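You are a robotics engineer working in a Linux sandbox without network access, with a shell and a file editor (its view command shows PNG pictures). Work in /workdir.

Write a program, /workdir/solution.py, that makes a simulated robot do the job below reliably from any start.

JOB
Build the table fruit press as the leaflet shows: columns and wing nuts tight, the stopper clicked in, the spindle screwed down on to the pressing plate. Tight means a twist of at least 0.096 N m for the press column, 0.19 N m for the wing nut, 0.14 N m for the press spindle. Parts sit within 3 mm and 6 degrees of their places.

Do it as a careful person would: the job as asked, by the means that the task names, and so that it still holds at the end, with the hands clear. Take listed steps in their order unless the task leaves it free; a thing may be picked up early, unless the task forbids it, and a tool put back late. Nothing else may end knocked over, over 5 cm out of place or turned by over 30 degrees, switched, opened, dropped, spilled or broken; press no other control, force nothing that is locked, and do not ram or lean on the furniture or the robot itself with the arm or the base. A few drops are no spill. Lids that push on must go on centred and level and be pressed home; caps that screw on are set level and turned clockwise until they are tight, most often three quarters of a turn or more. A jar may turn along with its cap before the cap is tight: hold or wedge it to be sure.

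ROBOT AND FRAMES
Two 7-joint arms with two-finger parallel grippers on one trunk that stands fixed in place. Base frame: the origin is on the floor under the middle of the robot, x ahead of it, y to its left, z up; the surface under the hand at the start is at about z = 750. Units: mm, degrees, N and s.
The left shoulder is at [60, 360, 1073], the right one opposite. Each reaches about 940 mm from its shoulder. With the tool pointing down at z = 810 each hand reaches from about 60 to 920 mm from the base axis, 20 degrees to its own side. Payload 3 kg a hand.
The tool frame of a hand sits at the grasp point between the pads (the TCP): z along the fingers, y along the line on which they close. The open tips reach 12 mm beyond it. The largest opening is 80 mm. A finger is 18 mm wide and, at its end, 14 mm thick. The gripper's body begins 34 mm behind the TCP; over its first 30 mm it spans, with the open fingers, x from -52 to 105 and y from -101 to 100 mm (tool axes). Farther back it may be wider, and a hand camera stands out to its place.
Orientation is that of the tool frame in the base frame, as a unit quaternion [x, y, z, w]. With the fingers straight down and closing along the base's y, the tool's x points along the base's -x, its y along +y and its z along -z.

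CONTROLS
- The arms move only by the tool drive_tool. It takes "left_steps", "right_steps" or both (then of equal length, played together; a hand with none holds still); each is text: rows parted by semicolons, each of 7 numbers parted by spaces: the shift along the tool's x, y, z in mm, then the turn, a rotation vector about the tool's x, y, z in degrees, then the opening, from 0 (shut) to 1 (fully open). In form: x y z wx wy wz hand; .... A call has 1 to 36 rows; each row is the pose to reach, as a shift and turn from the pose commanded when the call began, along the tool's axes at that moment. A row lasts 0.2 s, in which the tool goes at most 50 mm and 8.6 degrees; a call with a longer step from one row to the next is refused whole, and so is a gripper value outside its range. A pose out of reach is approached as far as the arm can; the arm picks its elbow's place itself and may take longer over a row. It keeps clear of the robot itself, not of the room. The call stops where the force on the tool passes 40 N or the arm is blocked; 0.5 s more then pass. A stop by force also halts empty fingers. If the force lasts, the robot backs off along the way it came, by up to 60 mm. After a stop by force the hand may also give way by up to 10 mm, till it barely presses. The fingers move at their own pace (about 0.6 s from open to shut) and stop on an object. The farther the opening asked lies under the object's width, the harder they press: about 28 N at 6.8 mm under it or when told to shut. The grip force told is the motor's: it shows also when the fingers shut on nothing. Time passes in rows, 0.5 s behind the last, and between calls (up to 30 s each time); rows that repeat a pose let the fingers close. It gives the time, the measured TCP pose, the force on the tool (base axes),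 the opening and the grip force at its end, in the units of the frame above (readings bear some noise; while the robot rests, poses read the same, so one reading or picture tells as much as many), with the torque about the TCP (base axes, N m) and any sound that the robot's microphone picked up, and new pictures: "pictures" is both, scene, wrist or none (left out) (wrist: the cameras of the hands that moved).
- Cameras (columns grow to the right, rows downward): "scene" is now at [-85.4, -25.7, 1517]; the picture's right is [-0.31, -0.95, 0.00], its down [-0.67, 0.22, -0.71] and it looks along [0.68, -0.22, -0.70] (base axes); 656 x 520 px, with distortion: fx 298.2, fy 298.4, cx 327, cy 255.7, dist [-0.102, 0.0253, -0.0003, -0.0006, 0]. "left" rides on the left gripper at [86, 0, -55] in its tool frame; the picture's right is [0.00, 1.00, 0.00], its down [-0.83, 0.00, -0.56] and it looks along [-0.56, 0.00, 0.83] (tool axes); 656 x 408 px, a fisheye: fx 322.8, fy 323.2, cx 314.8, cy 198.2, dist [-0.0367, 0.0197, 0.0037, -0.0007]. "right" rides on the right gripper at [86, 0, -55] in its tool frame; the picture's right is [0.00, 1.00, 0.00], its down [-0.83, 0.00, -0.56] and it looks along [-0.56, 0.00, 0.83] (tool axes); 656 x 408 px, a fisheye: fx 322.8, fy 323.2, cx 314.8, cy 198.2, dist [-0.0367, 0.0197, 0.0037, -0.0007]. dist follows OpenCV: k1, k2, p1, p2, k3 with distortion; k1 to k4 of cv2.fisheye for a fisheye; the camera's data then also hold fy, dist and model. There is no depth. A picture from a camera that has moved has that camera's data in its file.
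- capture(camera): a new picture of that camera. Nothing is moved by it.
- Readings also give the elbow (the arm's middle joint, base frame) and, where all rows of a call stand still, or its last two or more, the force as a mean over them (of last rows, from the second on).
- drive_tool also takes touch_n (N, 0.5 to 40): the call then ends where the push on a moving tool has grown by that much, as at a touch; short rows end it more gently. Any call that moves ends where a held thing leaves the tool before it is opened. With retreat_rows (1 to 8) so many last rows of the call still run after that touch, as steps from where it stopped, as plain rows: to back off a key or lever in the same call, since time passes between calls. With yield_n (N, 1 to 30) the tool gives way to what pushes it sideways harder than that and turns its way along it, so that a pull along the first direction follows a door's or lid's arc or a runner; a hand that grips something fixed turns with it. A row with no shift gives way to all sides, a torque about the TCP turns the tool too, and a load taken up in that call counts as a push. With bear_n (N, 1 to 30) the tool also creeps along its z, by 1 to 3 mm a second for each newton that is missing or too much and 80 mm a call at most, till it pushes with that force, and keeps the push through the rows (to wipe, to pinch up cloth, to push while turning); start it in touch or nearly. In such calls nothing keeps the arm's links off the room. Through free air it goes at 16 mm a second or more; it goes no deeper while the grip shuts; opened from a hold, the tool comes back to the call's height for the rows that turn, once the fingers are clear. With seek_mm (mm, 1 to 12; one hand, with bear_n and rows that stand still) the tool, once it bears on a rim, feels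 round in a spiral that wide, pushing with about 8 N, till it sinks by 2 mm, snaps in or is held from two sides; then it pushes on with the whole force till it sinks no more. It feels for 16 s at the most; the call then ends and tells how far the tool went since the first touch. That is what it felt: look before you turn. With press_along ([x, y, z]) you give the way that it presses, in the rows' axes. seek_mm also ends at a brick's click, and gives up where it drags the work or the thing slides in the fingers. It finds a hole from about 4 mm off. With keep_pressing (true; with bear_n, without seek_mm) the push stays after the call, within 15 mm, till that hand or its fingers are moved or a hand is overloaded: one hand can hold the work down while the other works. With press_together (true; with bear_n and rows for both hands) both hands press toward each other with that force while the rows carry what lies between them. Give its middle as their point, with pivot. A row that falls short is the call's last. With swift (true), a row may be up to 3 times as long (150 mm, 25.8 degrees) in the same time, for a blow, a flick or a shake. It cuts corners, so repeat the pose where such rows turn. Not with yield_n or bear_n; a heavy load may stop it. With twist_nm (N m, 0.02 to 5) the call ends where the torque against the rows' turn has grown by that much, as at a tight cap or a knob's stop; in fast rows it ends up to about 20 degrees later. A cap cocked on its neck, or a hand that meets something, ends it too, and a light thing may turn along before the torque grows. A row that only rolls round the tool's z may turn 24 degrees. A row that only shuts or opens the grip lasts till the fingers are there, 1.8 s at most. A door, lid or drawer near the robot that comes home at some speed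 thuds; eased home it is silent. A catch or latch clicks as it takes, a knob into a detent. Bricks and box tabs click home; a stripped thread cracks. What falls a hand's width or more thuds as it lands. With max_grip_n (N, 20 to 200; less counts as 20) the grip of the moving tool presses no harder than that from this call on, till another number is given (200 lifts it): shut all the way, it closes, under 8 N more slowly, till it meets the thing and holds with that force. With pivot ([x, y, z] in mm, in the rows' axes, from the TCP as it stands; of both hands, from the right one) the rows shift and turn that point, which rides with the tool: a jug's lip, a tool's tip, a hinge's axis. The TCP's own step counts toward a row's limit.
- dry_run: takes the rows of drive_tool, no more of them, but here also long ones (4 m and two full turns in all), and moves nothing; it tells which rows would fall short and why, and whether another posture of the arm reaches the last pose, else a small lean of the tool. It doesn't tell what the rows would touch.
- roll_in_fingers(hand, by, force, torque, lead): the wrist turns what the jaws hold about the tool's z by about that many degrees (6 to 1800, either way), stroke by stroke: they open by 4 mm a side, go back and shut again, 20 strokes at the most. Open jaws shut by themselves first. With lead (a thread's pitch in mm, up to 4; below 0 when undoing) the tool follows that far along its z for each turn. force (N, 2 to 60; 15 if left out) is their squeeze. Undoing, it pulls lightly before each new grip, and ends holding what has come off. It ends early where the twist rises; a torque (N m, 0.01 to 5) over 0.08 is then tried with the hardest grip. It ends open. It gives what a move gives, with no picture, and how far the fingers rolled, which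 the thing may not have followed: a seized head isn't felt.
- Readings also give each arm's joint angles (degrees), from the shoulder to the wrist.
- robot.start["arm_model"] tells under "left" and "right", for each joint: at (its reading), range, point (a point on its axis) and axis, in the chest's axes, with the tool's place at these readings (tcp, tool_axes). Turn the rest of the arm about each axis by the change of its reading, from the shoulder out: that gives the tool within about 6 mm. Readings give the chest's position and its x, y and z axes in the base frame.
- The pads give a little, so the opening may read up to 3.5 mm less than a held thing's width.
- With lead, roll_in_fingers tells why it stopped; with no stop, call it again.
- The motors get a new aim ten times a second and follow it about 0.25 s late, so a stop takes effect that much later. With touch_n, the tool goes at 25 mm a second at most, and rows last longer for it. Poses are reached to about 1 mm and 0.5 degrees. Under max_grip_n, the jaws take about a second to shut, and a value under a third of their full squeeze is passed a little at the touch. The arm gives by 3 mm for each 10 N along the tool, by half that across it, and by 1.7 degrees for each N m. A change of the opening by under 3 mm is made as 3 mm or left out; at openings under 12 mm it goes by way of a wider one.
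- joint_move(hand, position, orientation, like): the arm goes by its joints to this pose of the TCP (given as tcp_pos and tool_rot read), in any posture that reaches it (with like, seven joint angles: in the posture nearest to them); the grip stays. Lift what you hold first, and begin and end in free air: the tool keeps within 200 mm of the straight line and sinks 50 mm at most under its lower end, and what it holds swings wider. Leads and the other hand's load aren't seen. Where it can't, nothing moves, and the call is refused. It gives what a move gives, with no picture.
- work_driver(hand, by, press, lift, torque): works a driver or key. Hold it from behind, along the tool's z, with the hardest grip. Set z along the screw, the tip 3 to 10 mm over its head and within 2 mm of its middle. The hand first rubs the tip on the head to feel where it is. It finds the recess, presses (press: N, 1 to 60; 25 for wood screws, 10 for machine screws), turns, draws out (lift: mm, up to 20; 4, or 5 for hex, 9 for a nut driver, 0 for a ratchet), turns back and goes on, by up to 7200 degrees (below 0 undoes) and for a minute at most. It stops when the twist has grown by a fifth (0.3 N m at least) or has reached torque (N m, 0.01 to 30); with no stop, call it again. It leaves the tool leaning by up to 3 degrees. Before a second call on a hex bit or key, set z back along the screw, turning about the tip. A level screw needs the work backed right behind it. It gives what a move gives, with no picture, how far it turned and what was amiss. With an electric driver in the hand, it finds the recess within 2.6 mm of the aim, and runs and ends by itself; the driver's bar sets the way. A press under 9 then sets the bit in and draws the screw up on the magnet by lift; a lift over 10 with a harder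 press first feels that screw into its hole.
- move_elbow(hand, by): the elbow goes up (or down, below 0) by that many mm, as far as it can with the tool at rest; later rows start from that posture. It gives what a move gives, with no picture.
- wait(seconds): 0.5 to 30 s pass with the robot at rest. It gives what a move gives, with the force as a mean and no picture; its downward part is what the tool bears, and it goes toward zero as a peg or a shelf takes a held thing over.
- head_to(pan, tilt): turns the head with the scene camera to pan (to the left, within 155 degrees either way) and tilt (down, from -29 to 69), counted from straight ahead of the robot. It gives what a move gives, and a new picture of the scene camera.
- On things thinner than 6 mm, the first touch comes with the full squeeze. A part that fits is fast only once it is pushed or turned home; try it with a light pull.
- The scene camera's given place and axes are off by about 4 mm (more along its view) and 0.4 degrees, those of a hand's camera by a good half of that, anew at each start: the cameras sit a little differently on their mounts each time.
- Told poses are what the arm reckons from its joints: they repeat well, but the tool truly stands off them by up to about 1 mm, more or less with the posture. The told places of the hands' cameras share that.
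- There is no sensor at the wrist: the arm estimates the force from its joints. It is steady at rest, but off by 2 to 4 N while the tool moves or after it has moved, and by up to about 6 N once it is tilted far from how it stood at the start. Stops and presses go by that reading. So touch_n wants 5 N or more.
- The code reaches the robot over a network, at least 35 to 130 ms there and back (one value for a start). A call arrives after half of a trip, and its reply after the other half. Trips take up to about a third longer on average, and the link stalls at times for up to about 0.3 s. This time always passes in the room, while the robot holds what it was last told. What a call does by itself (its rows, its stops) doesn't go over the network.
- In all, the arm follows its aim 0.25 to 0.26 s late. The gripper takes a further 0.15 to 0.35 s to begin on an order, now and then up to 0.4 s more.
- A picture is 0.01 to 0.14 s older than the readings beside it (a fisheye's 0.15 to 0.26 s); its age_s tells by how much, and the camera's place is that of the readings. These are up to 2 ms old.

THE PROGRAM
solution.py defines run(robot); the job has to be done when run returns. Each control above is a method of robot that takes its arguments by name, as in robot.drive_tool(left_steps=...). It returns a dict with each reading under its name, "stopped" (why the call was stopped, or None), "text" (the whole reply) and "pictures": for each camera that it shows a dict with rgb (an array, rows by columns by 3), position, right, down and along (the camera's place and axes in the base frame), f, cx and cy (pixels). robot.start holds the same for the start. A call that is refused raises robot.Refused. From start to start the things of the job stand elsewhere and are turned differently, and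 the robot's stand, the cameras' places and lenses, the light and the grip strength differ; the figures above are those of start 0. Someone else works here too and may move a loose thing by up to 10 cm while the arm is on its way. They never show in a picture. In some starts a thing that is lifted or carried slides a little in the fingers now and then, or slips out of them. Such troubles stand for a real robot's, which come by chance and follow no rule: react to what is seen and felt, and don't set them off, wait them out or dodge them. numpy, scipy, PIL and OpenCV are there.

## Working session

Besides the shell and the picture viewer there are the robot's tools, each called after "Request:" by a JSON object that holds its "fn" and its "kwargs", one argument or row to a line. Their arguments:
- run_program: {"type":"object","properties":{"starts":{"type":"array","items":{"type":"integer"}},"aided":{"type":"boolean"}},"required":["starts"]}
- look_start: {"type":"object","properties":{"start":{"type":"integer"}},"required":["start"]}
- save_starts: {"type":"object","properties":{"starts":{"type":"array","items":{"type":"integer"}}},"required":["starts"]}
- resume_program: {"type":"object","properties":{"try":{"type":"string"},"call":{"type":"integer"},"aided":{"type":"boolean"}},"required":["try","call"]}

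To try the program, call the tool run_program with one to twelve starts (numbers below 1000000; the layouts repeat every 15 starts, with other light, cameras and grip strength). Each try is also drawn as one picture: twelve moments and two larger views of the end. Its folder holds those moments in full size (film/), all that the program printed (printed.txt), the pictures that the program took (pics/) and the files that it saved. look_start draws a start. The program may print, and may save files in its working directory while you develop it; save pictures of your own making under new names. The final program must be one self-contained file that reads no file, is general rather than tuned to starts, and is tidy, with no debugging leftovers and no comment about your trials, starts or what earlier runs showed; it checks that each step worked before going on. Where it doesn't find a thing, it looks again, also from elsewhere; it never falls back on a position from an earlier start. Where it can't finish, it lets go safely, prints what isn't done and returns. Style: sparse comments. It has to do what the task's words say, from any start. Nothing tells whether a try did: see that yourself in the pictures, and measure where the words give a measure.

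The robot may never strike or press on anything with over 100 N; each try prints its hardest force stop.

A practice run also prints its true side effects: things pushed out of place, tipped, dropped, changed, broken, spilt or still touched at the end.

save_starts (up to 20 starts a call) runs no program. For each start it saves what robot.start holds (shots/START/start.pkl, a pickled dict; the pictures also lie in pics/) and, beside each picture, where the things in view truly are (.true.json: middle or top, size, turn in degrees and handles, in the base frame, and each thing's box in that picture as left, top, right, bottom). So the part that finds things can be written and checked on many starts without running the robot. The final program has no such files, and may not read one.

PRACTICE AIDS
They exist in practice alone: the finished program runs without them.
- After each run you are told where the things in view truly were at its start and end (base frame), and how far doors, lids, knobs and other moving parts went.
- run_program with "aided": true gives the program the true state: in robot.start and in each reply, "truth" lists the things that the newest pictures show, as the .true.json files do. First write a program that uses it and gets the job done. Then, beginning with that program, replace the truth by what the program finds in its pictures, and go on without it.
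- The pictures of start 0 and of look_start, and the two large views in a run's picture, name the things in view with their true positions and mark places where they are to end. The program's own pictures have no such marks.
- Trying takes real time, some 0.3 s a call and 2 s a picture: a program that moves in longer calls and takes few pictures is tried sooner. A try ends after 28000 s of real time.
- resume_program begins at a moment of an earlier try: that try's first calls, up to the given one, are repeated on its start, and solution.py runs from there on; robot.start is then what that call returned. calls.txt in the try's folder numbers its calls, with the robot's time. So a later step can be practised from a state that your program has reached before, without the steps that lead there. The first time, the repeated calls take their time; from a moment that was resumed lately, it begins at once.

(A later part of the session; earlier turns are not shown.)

View /workdir/v.png

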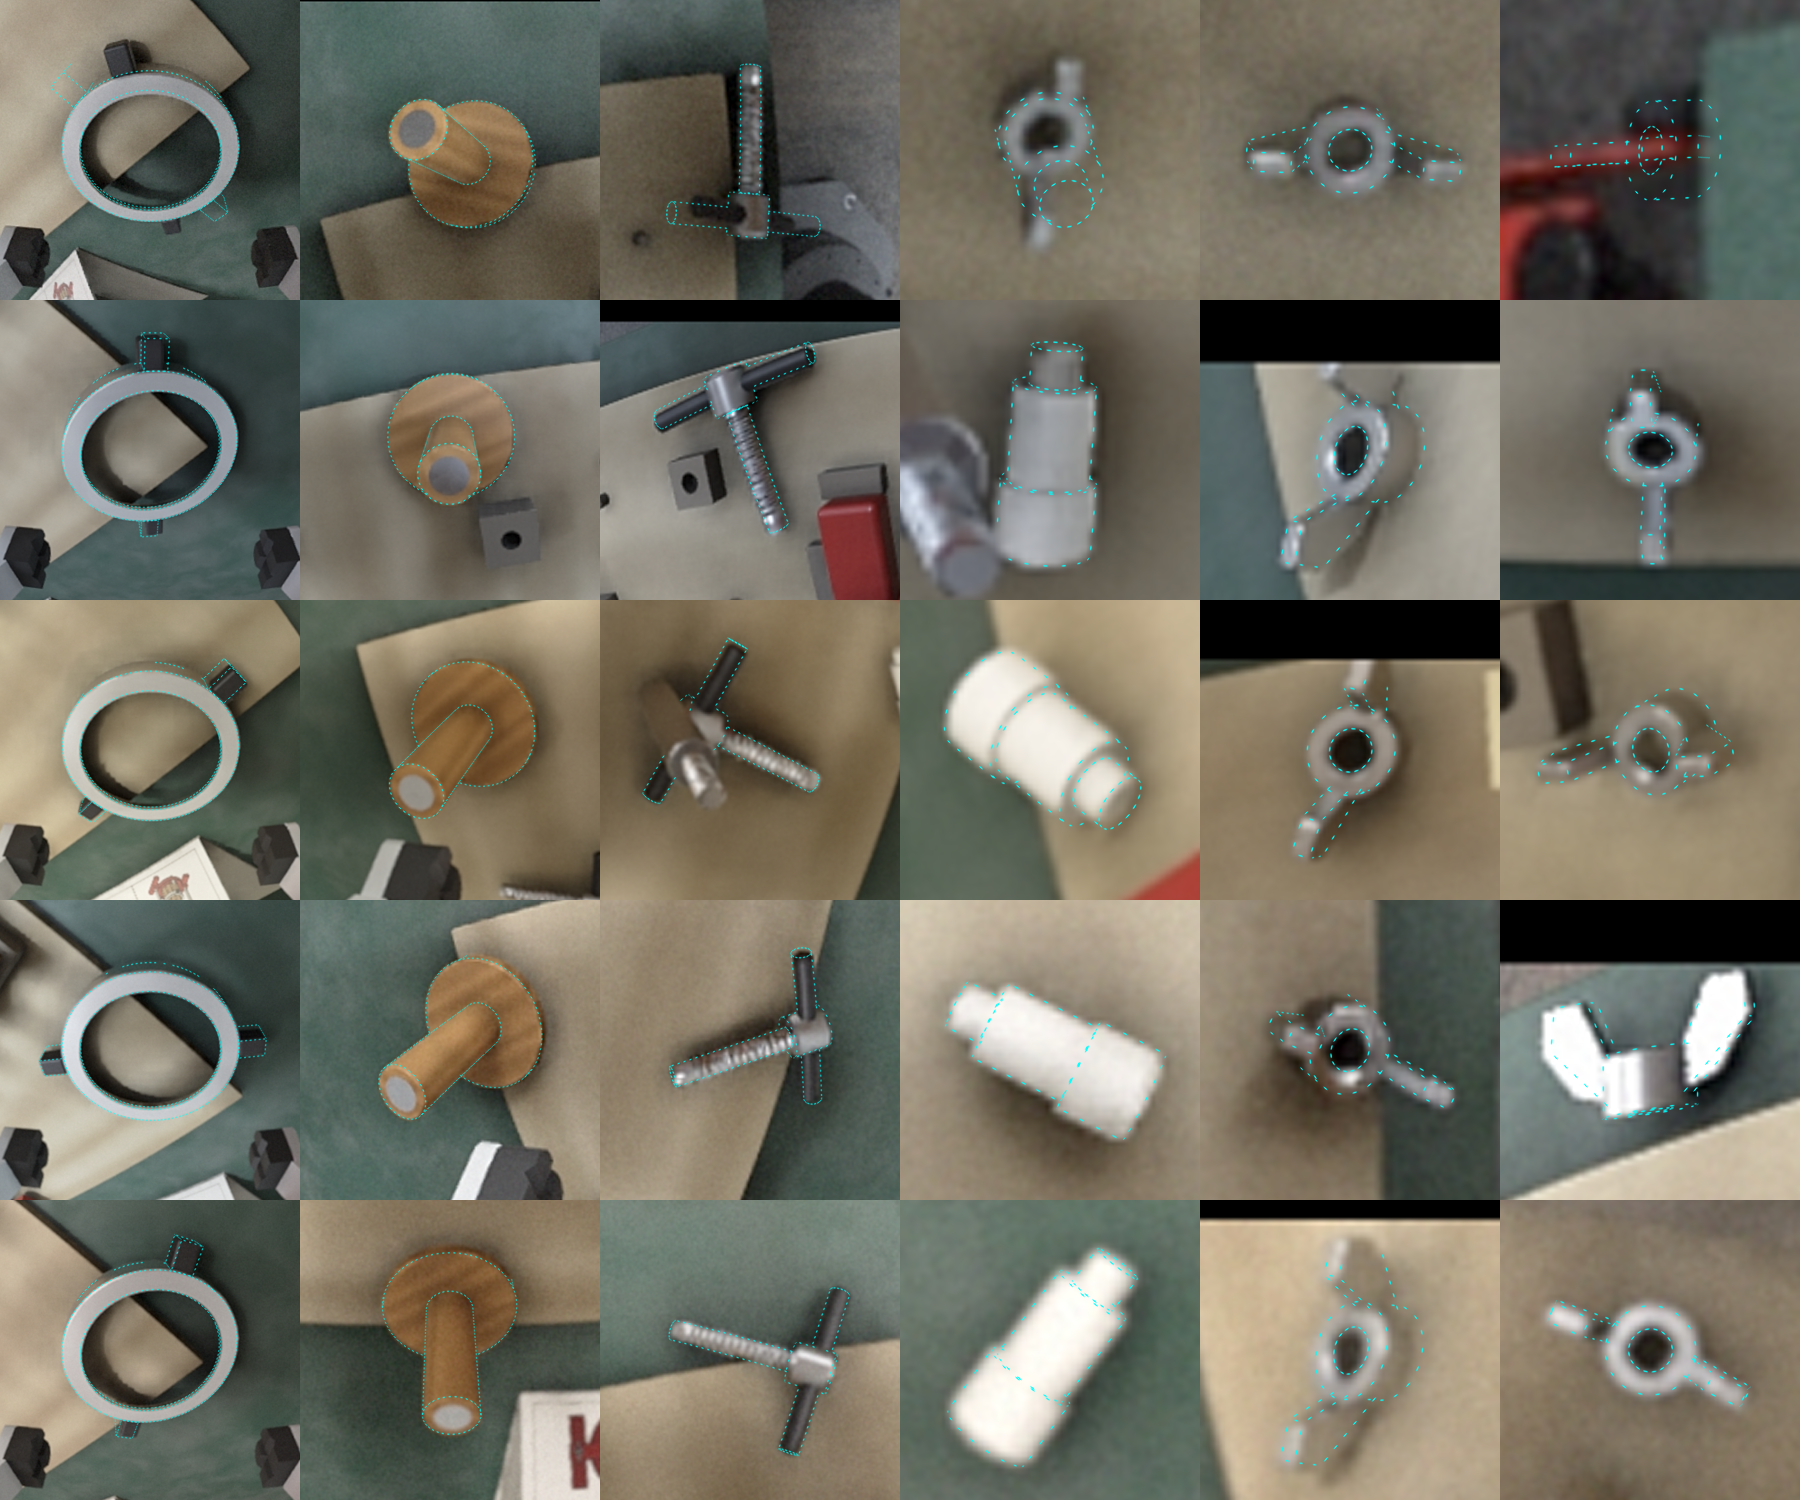

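```bash
cd /workdir; ls; wc -l src/*.py
```

```text
build.sh
dev
m_left.png
m_right.png
m_scene.png
pics
runs
shots
solution.py
src
start0
v.png
v2.png
v3.png
  206 src/10_motion.py
  126 src/20_shapes.py
  288 src/30_vision.py
  160 src/35_world.py
  780 total
```

```bash
cd /workdir; cat src/10_motion.py src/20_shapes.py
```

```text
"""Builds the table fruit press in the order of its leaflet."""
import copy
import functools
import itertools

import cv2
import numpy as np
from scipy.ndimage import gaussian_filter1d
from scipy.spatial.transform import Rotation

X, Y, Z = np.eye(3)
DOWN = np.diag([-1.0, 1.0, -1.0])
norm = np.linalg.norm


class Trouble(Exception):
    """A step went wrong and may be tried again after a new look."""


class Dropped(Trouble):
    """The part left the fingers."""


# ---------------------------------------------------------------- geometry

def turn(axis, degrees):
    return Rotation.from_rotvec(np.multiply(axis, degrees), degrees=True).as_matrix()


def rotvec(matrix):
    return Rotation.from_matrix(matrix).as_rotvec(degrees=True)


def frame(at=(0, 0, 0), rot=np.eye(3)):
    pose = np.eye(4)
    pose[:3, :3], pose[:3, 3] = rot, at
    return pose


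def inverse(pose):
    return frame(-pose[:3, :3].T @ pose[:3, 3], pose[:3, :3].T)


def carry(pose, points):
    return np.asarray(points, float) @ pose[:3, :3].T + pose[:3, 3]


def moved(pose, shift):
    return frame(pose[:3, 3] + shift, pose[:3, :3])


def at_height(pose, z):
    return moved(pose, (z - pose[2, 3]) * Z)


def heading(degrees):
    return turn(Z, degrees)[:, 0]


def bearing(vector):
    return np.degrees(np.arctan2(vector[1], vector[0]))


def wrap(degrees, period=360):
    return (degrees + period / 2) % period - period / 2


def between(a, b):
    """The shortest rotation from direction a to direction b, as a rotation vector."""
    axis = np.cross(a, b)
    return axis * np.degrees(np.arctan2(norm(axis), np.dot(a, b))) / max(norm(axis), 1e-12)


def upright(at, yaw):
    return frame(at, turn(Z, yaw) @ DOWN)


# ---------------------------------------------------------------- arms

class Arm:
    """One arm. Rows count from the commanded pose, so that pose is tracked as `aim`."""

    def __init__(self, robot, side):
        self.robot, self.side = robot, side
        model = robot.start['arm_model'][side]
        self.shoulder = np.add(model['point'][0], robot.start['chest position'])
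        self.sense = np.sign(model['axis'][6][2])
        self.roll_range = sorted(self.sense * np.array(model['range'][6]))
        self.read(robot.start)
        self.aim, self.opening = self.pose, self.gap

    def read(self, reply):
        side = self.side
        self.reply = reply
        self.pose = frame(reply[side + '_tcp_pos'], Rotation.from_quat(reply[side + '_tool_rot']).as_matrix())
        self.gap = reply[side + '_finger_gap']
        self.force = np.array(reply[side + '_ft_force'])
        self.stopped = reply['stopped'] or ''
        return reply

    def azimuth(self, at):
        return bearing(at - self.shoulder)

    def split(self, pose):
        """Place, lean and yaw of a pose, the yaw wound as the wrist has to wind it."""
        lean = between(-Z, pose[:3, 2])
        yaw = bearing(-(turn(lean, 1).T @ pose[:3, 0]))
        middle = self.azimuth(pose[:3, 3]) + np.mean(self.roll_range)
        return np.r_[pose[:3, 3], lean, middle + wrap(yaw - middle)]

    @staticmethod
    def join(state):
        return frame(state[:3], turn(state[3:6], 1) @ turn(Z, state[6]) @ DOWN)

    def steps(self, start, goals, step, degrees):
        poses, old = [], self.split(start)
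        for goal in goals:
            new = self.split(goal)
            change = new - old
            count = max(1, int(np.ceil(max(norm(change[:3]) / step, norm(change[3:]) / degrees) - 1e-6)))
            poses += [self.join(old + change * k / count) for k in range(1, count + 1)]
            old = new
        return poses

    def rows(self, poses, openings):
        lines, spin = [], np.zeros(3)
        for pose, opening in zip(poses, openings):
            step = inverse(self.aim) @ pose
            short = rotvec(step[:3, :3])
            spin = min(short, short * (1 - 360 / max(norm(short), 1e-9)), key=lambda v: norm(v - spin))
            lines.append(' '.join('%.3f' % v for v in (*step[:3, 3], *spin, np.clip(opening / 80, 0, 1))))
        return {self.side + '_steps': ';'.join(lines)}

    def drive(self, poses, openings, **options):
        """Plays one call; tells whether its last row was reached."""
        self.read(self.robot.drive_tool(**self.rows(poses, openings), **options))
        self.opening = openings[-1]
        miss = inverse(poses[-1]) @ self.pose
        if 'on the row' in self.stopped and 'touch_n' in options:
            start, way = self.aim[:3, 3], poses[-1][:3, 3] - self.aim[:3, 3]
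            self.aim = moved(self.aim, way * np.dot(self.pose[:3, 3] - start, way) / max(way @ way, 1e-9))
            if norm(self.aim[:3, 3] - self.pose[:3, 3]) > 3:
                self.aim = self.pose
        elif self.stopped or norm(miss[:3, 3]) > 4 or norm(rotvec(miss[:3, :3])) > 4:
            self.aim = self.pose
        else:
            self.aim = poses[-1]
            return True
        if 'left the tool' in self.stopped:
            raise Dropped('it left the fingers')
        return False

    def move(self, *goals, opening=None, step=70, degrees=19, rest=1, **options):
        """Moves through the goals; tells whether the last one was reached."""
        poses = self.steps(self.aim, goals, step, degrees)
        poses += poses[-1:] * rest
        opening = self.opening if opening is None else opening
        if step > 48 or degrees > 8.4:
            options['swift'] = True
        pictures = options.pop('pictures', 'none')
        for first in range(0, len(poses), 36):
            part = poses[first:first + 36]
            last = first + 36 >= len(poses)
            if not self.drive(part, [opening] * len(part), pictures=pictures if last else 'none', **options):
                return False
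        return True

    def shift(self, by, **options):
        return self.move(moved(self.aim, by), **{'step': 40, 'degrees': 8, **options})

    def feel(self, by, newtons=6, step=4, **options):
        """A guarded straight move; tells whether it touched."""
        return not self.shift(by, step=step, rest=0, touch_n=newtons, **options)

    def settle(self, goal, point=(0, 0, 0), within=0.35):
        """Takes out the tracking error of a point that rides with the tool."""
        for _ in range(3):
            miss = carry(goal, point) - carry(self.pose, point)
            if norm(miss[:2]) < within:
                break
            self.shift(0.8 * miss, rest=0)

    def fingers(self, opening, **options):
        self.drive([self.aim] * 2, [opening] * 2, **options)

    def bear(self, newtons, rows=4, **options):
        along = list(self.aim[:3, :3].T @ -Z)
        still = self.rows([self.aim] * rows, [self.opening] * rows)
        self.read(self.robot.drive_tool(**still, bear_n=newtons, press_along=along, **options))
        self.aim = self.pose if self.stopped else at_height(self.aim, self.pose[2, 3] - 0.3 * newtons)
        if 'left the tool' in self.stopped:
            raise Dropped('it left the fingers')

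    def roll(self, degrees, sink=0, opening=None, wait=0, rate=23.5, **options):
        """Turns about the tool's own axis, clockwise from above when it points down."""
        count = int(np.ceil(abs(degrees) / rate))
        poses = [self.aim @ frame(Z * sink * k / count, turn(Z, degrees * k / count)) for k in range(1, count + 1)]
        poses = [self.aim] * wait + poses
        if sink and rate > 8.4:
            options['swift'] = True
        return self.drive(poses, [self.opening if opening is None else opening] * len(poses), **options)

    def tighten(self, degrees, torque, lead):
        self.read(self.robot.roll_in_fingers(hand=self.side, by=degrees, force=20, torque=torque, lead=lead))
        self.aim, self.opening = self.pose, self.gap
        return 'twist' in self.stopped


# ---------------------------------------------------------------- shapes

def prism(outline, low, high, pose=np.eye(4), smooth=False, hollow=False, seen=True, hard=True):
    """A convex solid: its face planes and points along its edges.

    An edge point is a row of place, direction, two face normals, sharpness and length.
    """
    ring = np.c_[np.array(outline, float), np.zeros(len(outline))]
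    sides = np.roll(ring, -1, 0) - ring
    normals = np.cross(sides, Z) / norm(sides, axis=1)[:, None]
    facing = -normals if hollow else normals
    spacing = 3 if seen else 8
    rows = []

    def edge(start, way, one, two, sharp, bulge=False):
        count = max(1, round(norm(way) / spacing))
        for k in range(count):
            point, along = start + way * (k + 0.5) / count, way / norm(way)
            if bulge:
                point[:2] *= norm(start[:2]) / norm(point[:2])
                along = np.cross(Z, point) / norm(point[:2])
            rows.append([*point, *along, *one, *two, sharp, norm(way) / count])

    for k, corner in enumerate(ring):
        edge(corner + low * Z, sides[k], facing[k], -Z, True, smooth)
        edge(corner + high * Z, sides[k], facing[k], Z, True, smooth)
        if not hollow:
            edge(corner + low * Z, (high - low) * Z, facing[k - 1], facing[k], not smooth)
    edges = np.array(rows)
    edges[:, :12] = (edges[:, :12].reshape(-1, 3) @ pose[:3, :3].T).reshape(-1, 12)
    edges[:, :3] += pose[:3, 3]
    planes = np.r_[np.c_[normals, -(normals * ring).sum(1)], [[0, 0, -1, low], [0, 0, 1, -high]]]
    planes = planes[np.arange(18) % len(planes)] @ inverse(pose)
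    return dict(edges=edges, planes=planes, seen=seen, hard=hard and not hollow)


def block(x0, x1, y0, y1, z0, z1, pose=np.eye(4), **how):
    return prism([(x0, y0), (x1, y0), (x1, y1), (x0, y1)], z0, z1, pose, **how)


def rod(radius, low, high, x=0, y=0, rot=np.eye(3), z=0, **how):
    outline = [radius * heading(a)[:2] for a in np.arange(16) * 22.5]
    return prism(outline, low, high, frame((x, y, z), rot), smooth=True, **how)


def tube(inner, outer, low, high):
    """A ring: round edges for the eye, straight pieces for what it hides and blocks."""
    a, b = heading(-15)[:2], heading(15)[:2]
    pieces = [prism([inner * 1.04 * a, outer * a, outer * b, inner * 1.04 * b], low, high,
                    frame(rot=turn(Z, 30 * k)), seen=False) for k in range(12)]
    return [rod(outer, low, high, hard=False), rod(inner, low, high, hollow=True), *pieces]


class Shape:
    def __init__(self, *solids):
        hard = [solid for solid in solids if solid['hard']]
        self.edges = np.concatenate([solid['edges'] for solid in solids if solid['seen']] or [np.zeros((0, 14))])
        self.planes = np.array([solid['planes'] for solid in hard])
        self.pieces = [solid['edges'][:, :3] for solid in hard]
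        self.points = np.concatenate(self.pieces)
        self.middle = (self.points.min(0) + self.points.max(0)) / 2
        self.radius = norm(self.points - self.middle, axis=1).max()


class Thing:
    def __init__(self, shape, pose):
        self.shape, self.pose = shape, pose

    @property
    def middle(self):
        return carry(self.pose, self.shape.middle)


# Sizes are those of the kit. Parts have their origin at the foot, with z up as they are mounted.
SIDEWAYS = turn(X, 90)
POCKETS = [frame(50 * heading(36 * k), turn(Z, 36 * k)) for k in range(10)]
SLOTS = [frame((x, 188 + 46 * k, 4)) for k in range(5) for x in (-78, -22)]
WING = [(7, 1.5), (19.4, 13), (18.7, 20.4), (12, 20.2), (7, 9)]

BASE = Shape(
    *tube(82, 85, 18, 40), *tube(42, 59.6, 24, 40), rod(82, 18, 24, seen=False),
    *[block(-4.6, 4.6, -11.6, 11.6, 24, 40, pocket, hollow=True) for pocket in POCKETS],
    *[block(-69.7, 69.7, y - 13.5, y + 13.5, 0, 17.6) for y in (-105, 105)],
    *[block(-15.4, 15.4, y - 18.5, y + 18.5, 17.6, 35.4) for y in (-102.6, 102.6)],
    *[rod(3.8, 35.4, 49.5, 0, y) for y in (-105, 105)],
    rod(10, 23, 24.5, -71), rod(5.3, 24, 24.5, -71, hollow=True))
BOARD = Shape(
    block(-140, 190, -410, 410, -12, 0),
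    block(-102, -78, -202, -178, 0, 12.3), rod(5, 0, 12.3, -90, -190, hollow=True),
    block(-33.3, 3.3, -323.3, -286.7, 0, 26), rod(6.2, 0, 26, -15, -305, hollow=True),
    *[rod(3.5, 0, 8, x, y) for x, y in ((-90, -270), (-90, -340), (-15, -190), (50, -190))],
    *[block(135, 165, y - 5, y + 5, 0, 10) for y in (-50, 50)],
    *[block(x - 6, x + 6, y - 14.7, y + 14.7, 0, 8.7) for x in (-77, 77) for y in (-105, 105)],
    *[block(-49.5, 49.5, y - 6, y + 6, 0, 8.7) for y in (-127, 127)],
    block(-89.6, -10.4, 170, 390, 0, 17.5),
    *[block(-4.8, 4.8, -12, 12, 0, 13.5, slot, hollow=True) for slot in SLOTS])
LABEL = Shape(block(-133, -111, -55, 55, 0, 0.3))
TABLE = Shape(block(0, 825, -618, 618, -5, 0))
LEAFLET = Shape(block(0, 4, -210, 210, 3, 301, frame(rot=turn(Y, 29))))

STOPPER = Shape(rod(4.7, 0, 7), rod(7.7, 7, 25), rod(9, 25, 38.4))
COLUMN = Shape(rod(8, 0, 97), rod(4, 97, 127))
SLAT = Shape(block(-4.3, 4.3, -11.5, 11.5, 0, 84.5))
HOOP = Shape(rod(58.2, 0, 18.8, hard=False), rod(46.4, 16, 18.8, hollow=True), *tube(46.4, 60, 0, 18.8)[2:],
             block(58.2, 77, -6.6, 6.6, 0, 19), block(-77, -58.2, -6.6, 6.6, 0, 19))
PLATE = Shape(rod(40.5, 0, 12), rod(14, 12, 98.5))
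BAR = Shape(block(-15, 15, -120, 120, 0, 18), rod(13, 18, 22), rod(6.5, 0, 22, hollow=True),
            *[rod(4.5, 0, 18, 0, y, hollow=True) for y in (-105, 105)])
NUT = Shape(rod(8.3, 0, 10.1), rod(4, 0, 10.1, hollow=True),
            *[prism(WING, -1.75, 1.75, frame(rot=turn(Z, a) @ SIDEWAYS)) for a in (0, 180)])
SPINDLE = Shape(rod(5, 0, 60), rod(10, 60, 79.5), rod(4.8, -41, 41, rot=turn(Y, 90), z=71.7))

FINGER = Shape(block(-9, 9, 0, 14, -7, 12, seen=False),
               prism([(0, -7), (14, -7), (26, -25), (26, -34), (8, -34)][::-1], -10, 10,
                     frame(rot=np.array([Y, Z, X]).T), seen=False))
PAD = Shape(block(-8.7, 8.7, 0, 9.3, -6.3, 8.8), block(8.6, 8.7, 9.3, 14.2, -6, 9))
PAD.edges = PAD.edges[(PAD.edges[:, 1] > 2) & ((PAD.edges[:, 1] < 9) | (PAD.edges[:, 0] > 8.65) & (PAD.edges[:, 5] > 0.9))]
PALM = Shape(block(-22, 22, -102, 102, -100, -33, seen=False), block(-54, -22, -20, 20, -86, -43, seen=False))
CAMERA = Shape(block(70, 110, -17, 17, -84, -45, seen=False), block(22, 70, -15, 15, -100, -72, seen=False))
LENS = frame((86, 0, -55), np.array([[0, -0.8265, -0.563], [1, 0, 0], [0, -0.563, 0.8265]]))


def fingers(gap):
    return [frame(gap / 2 * y, np.array([X, y, Z])) for y in (Y, -Y)]
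```

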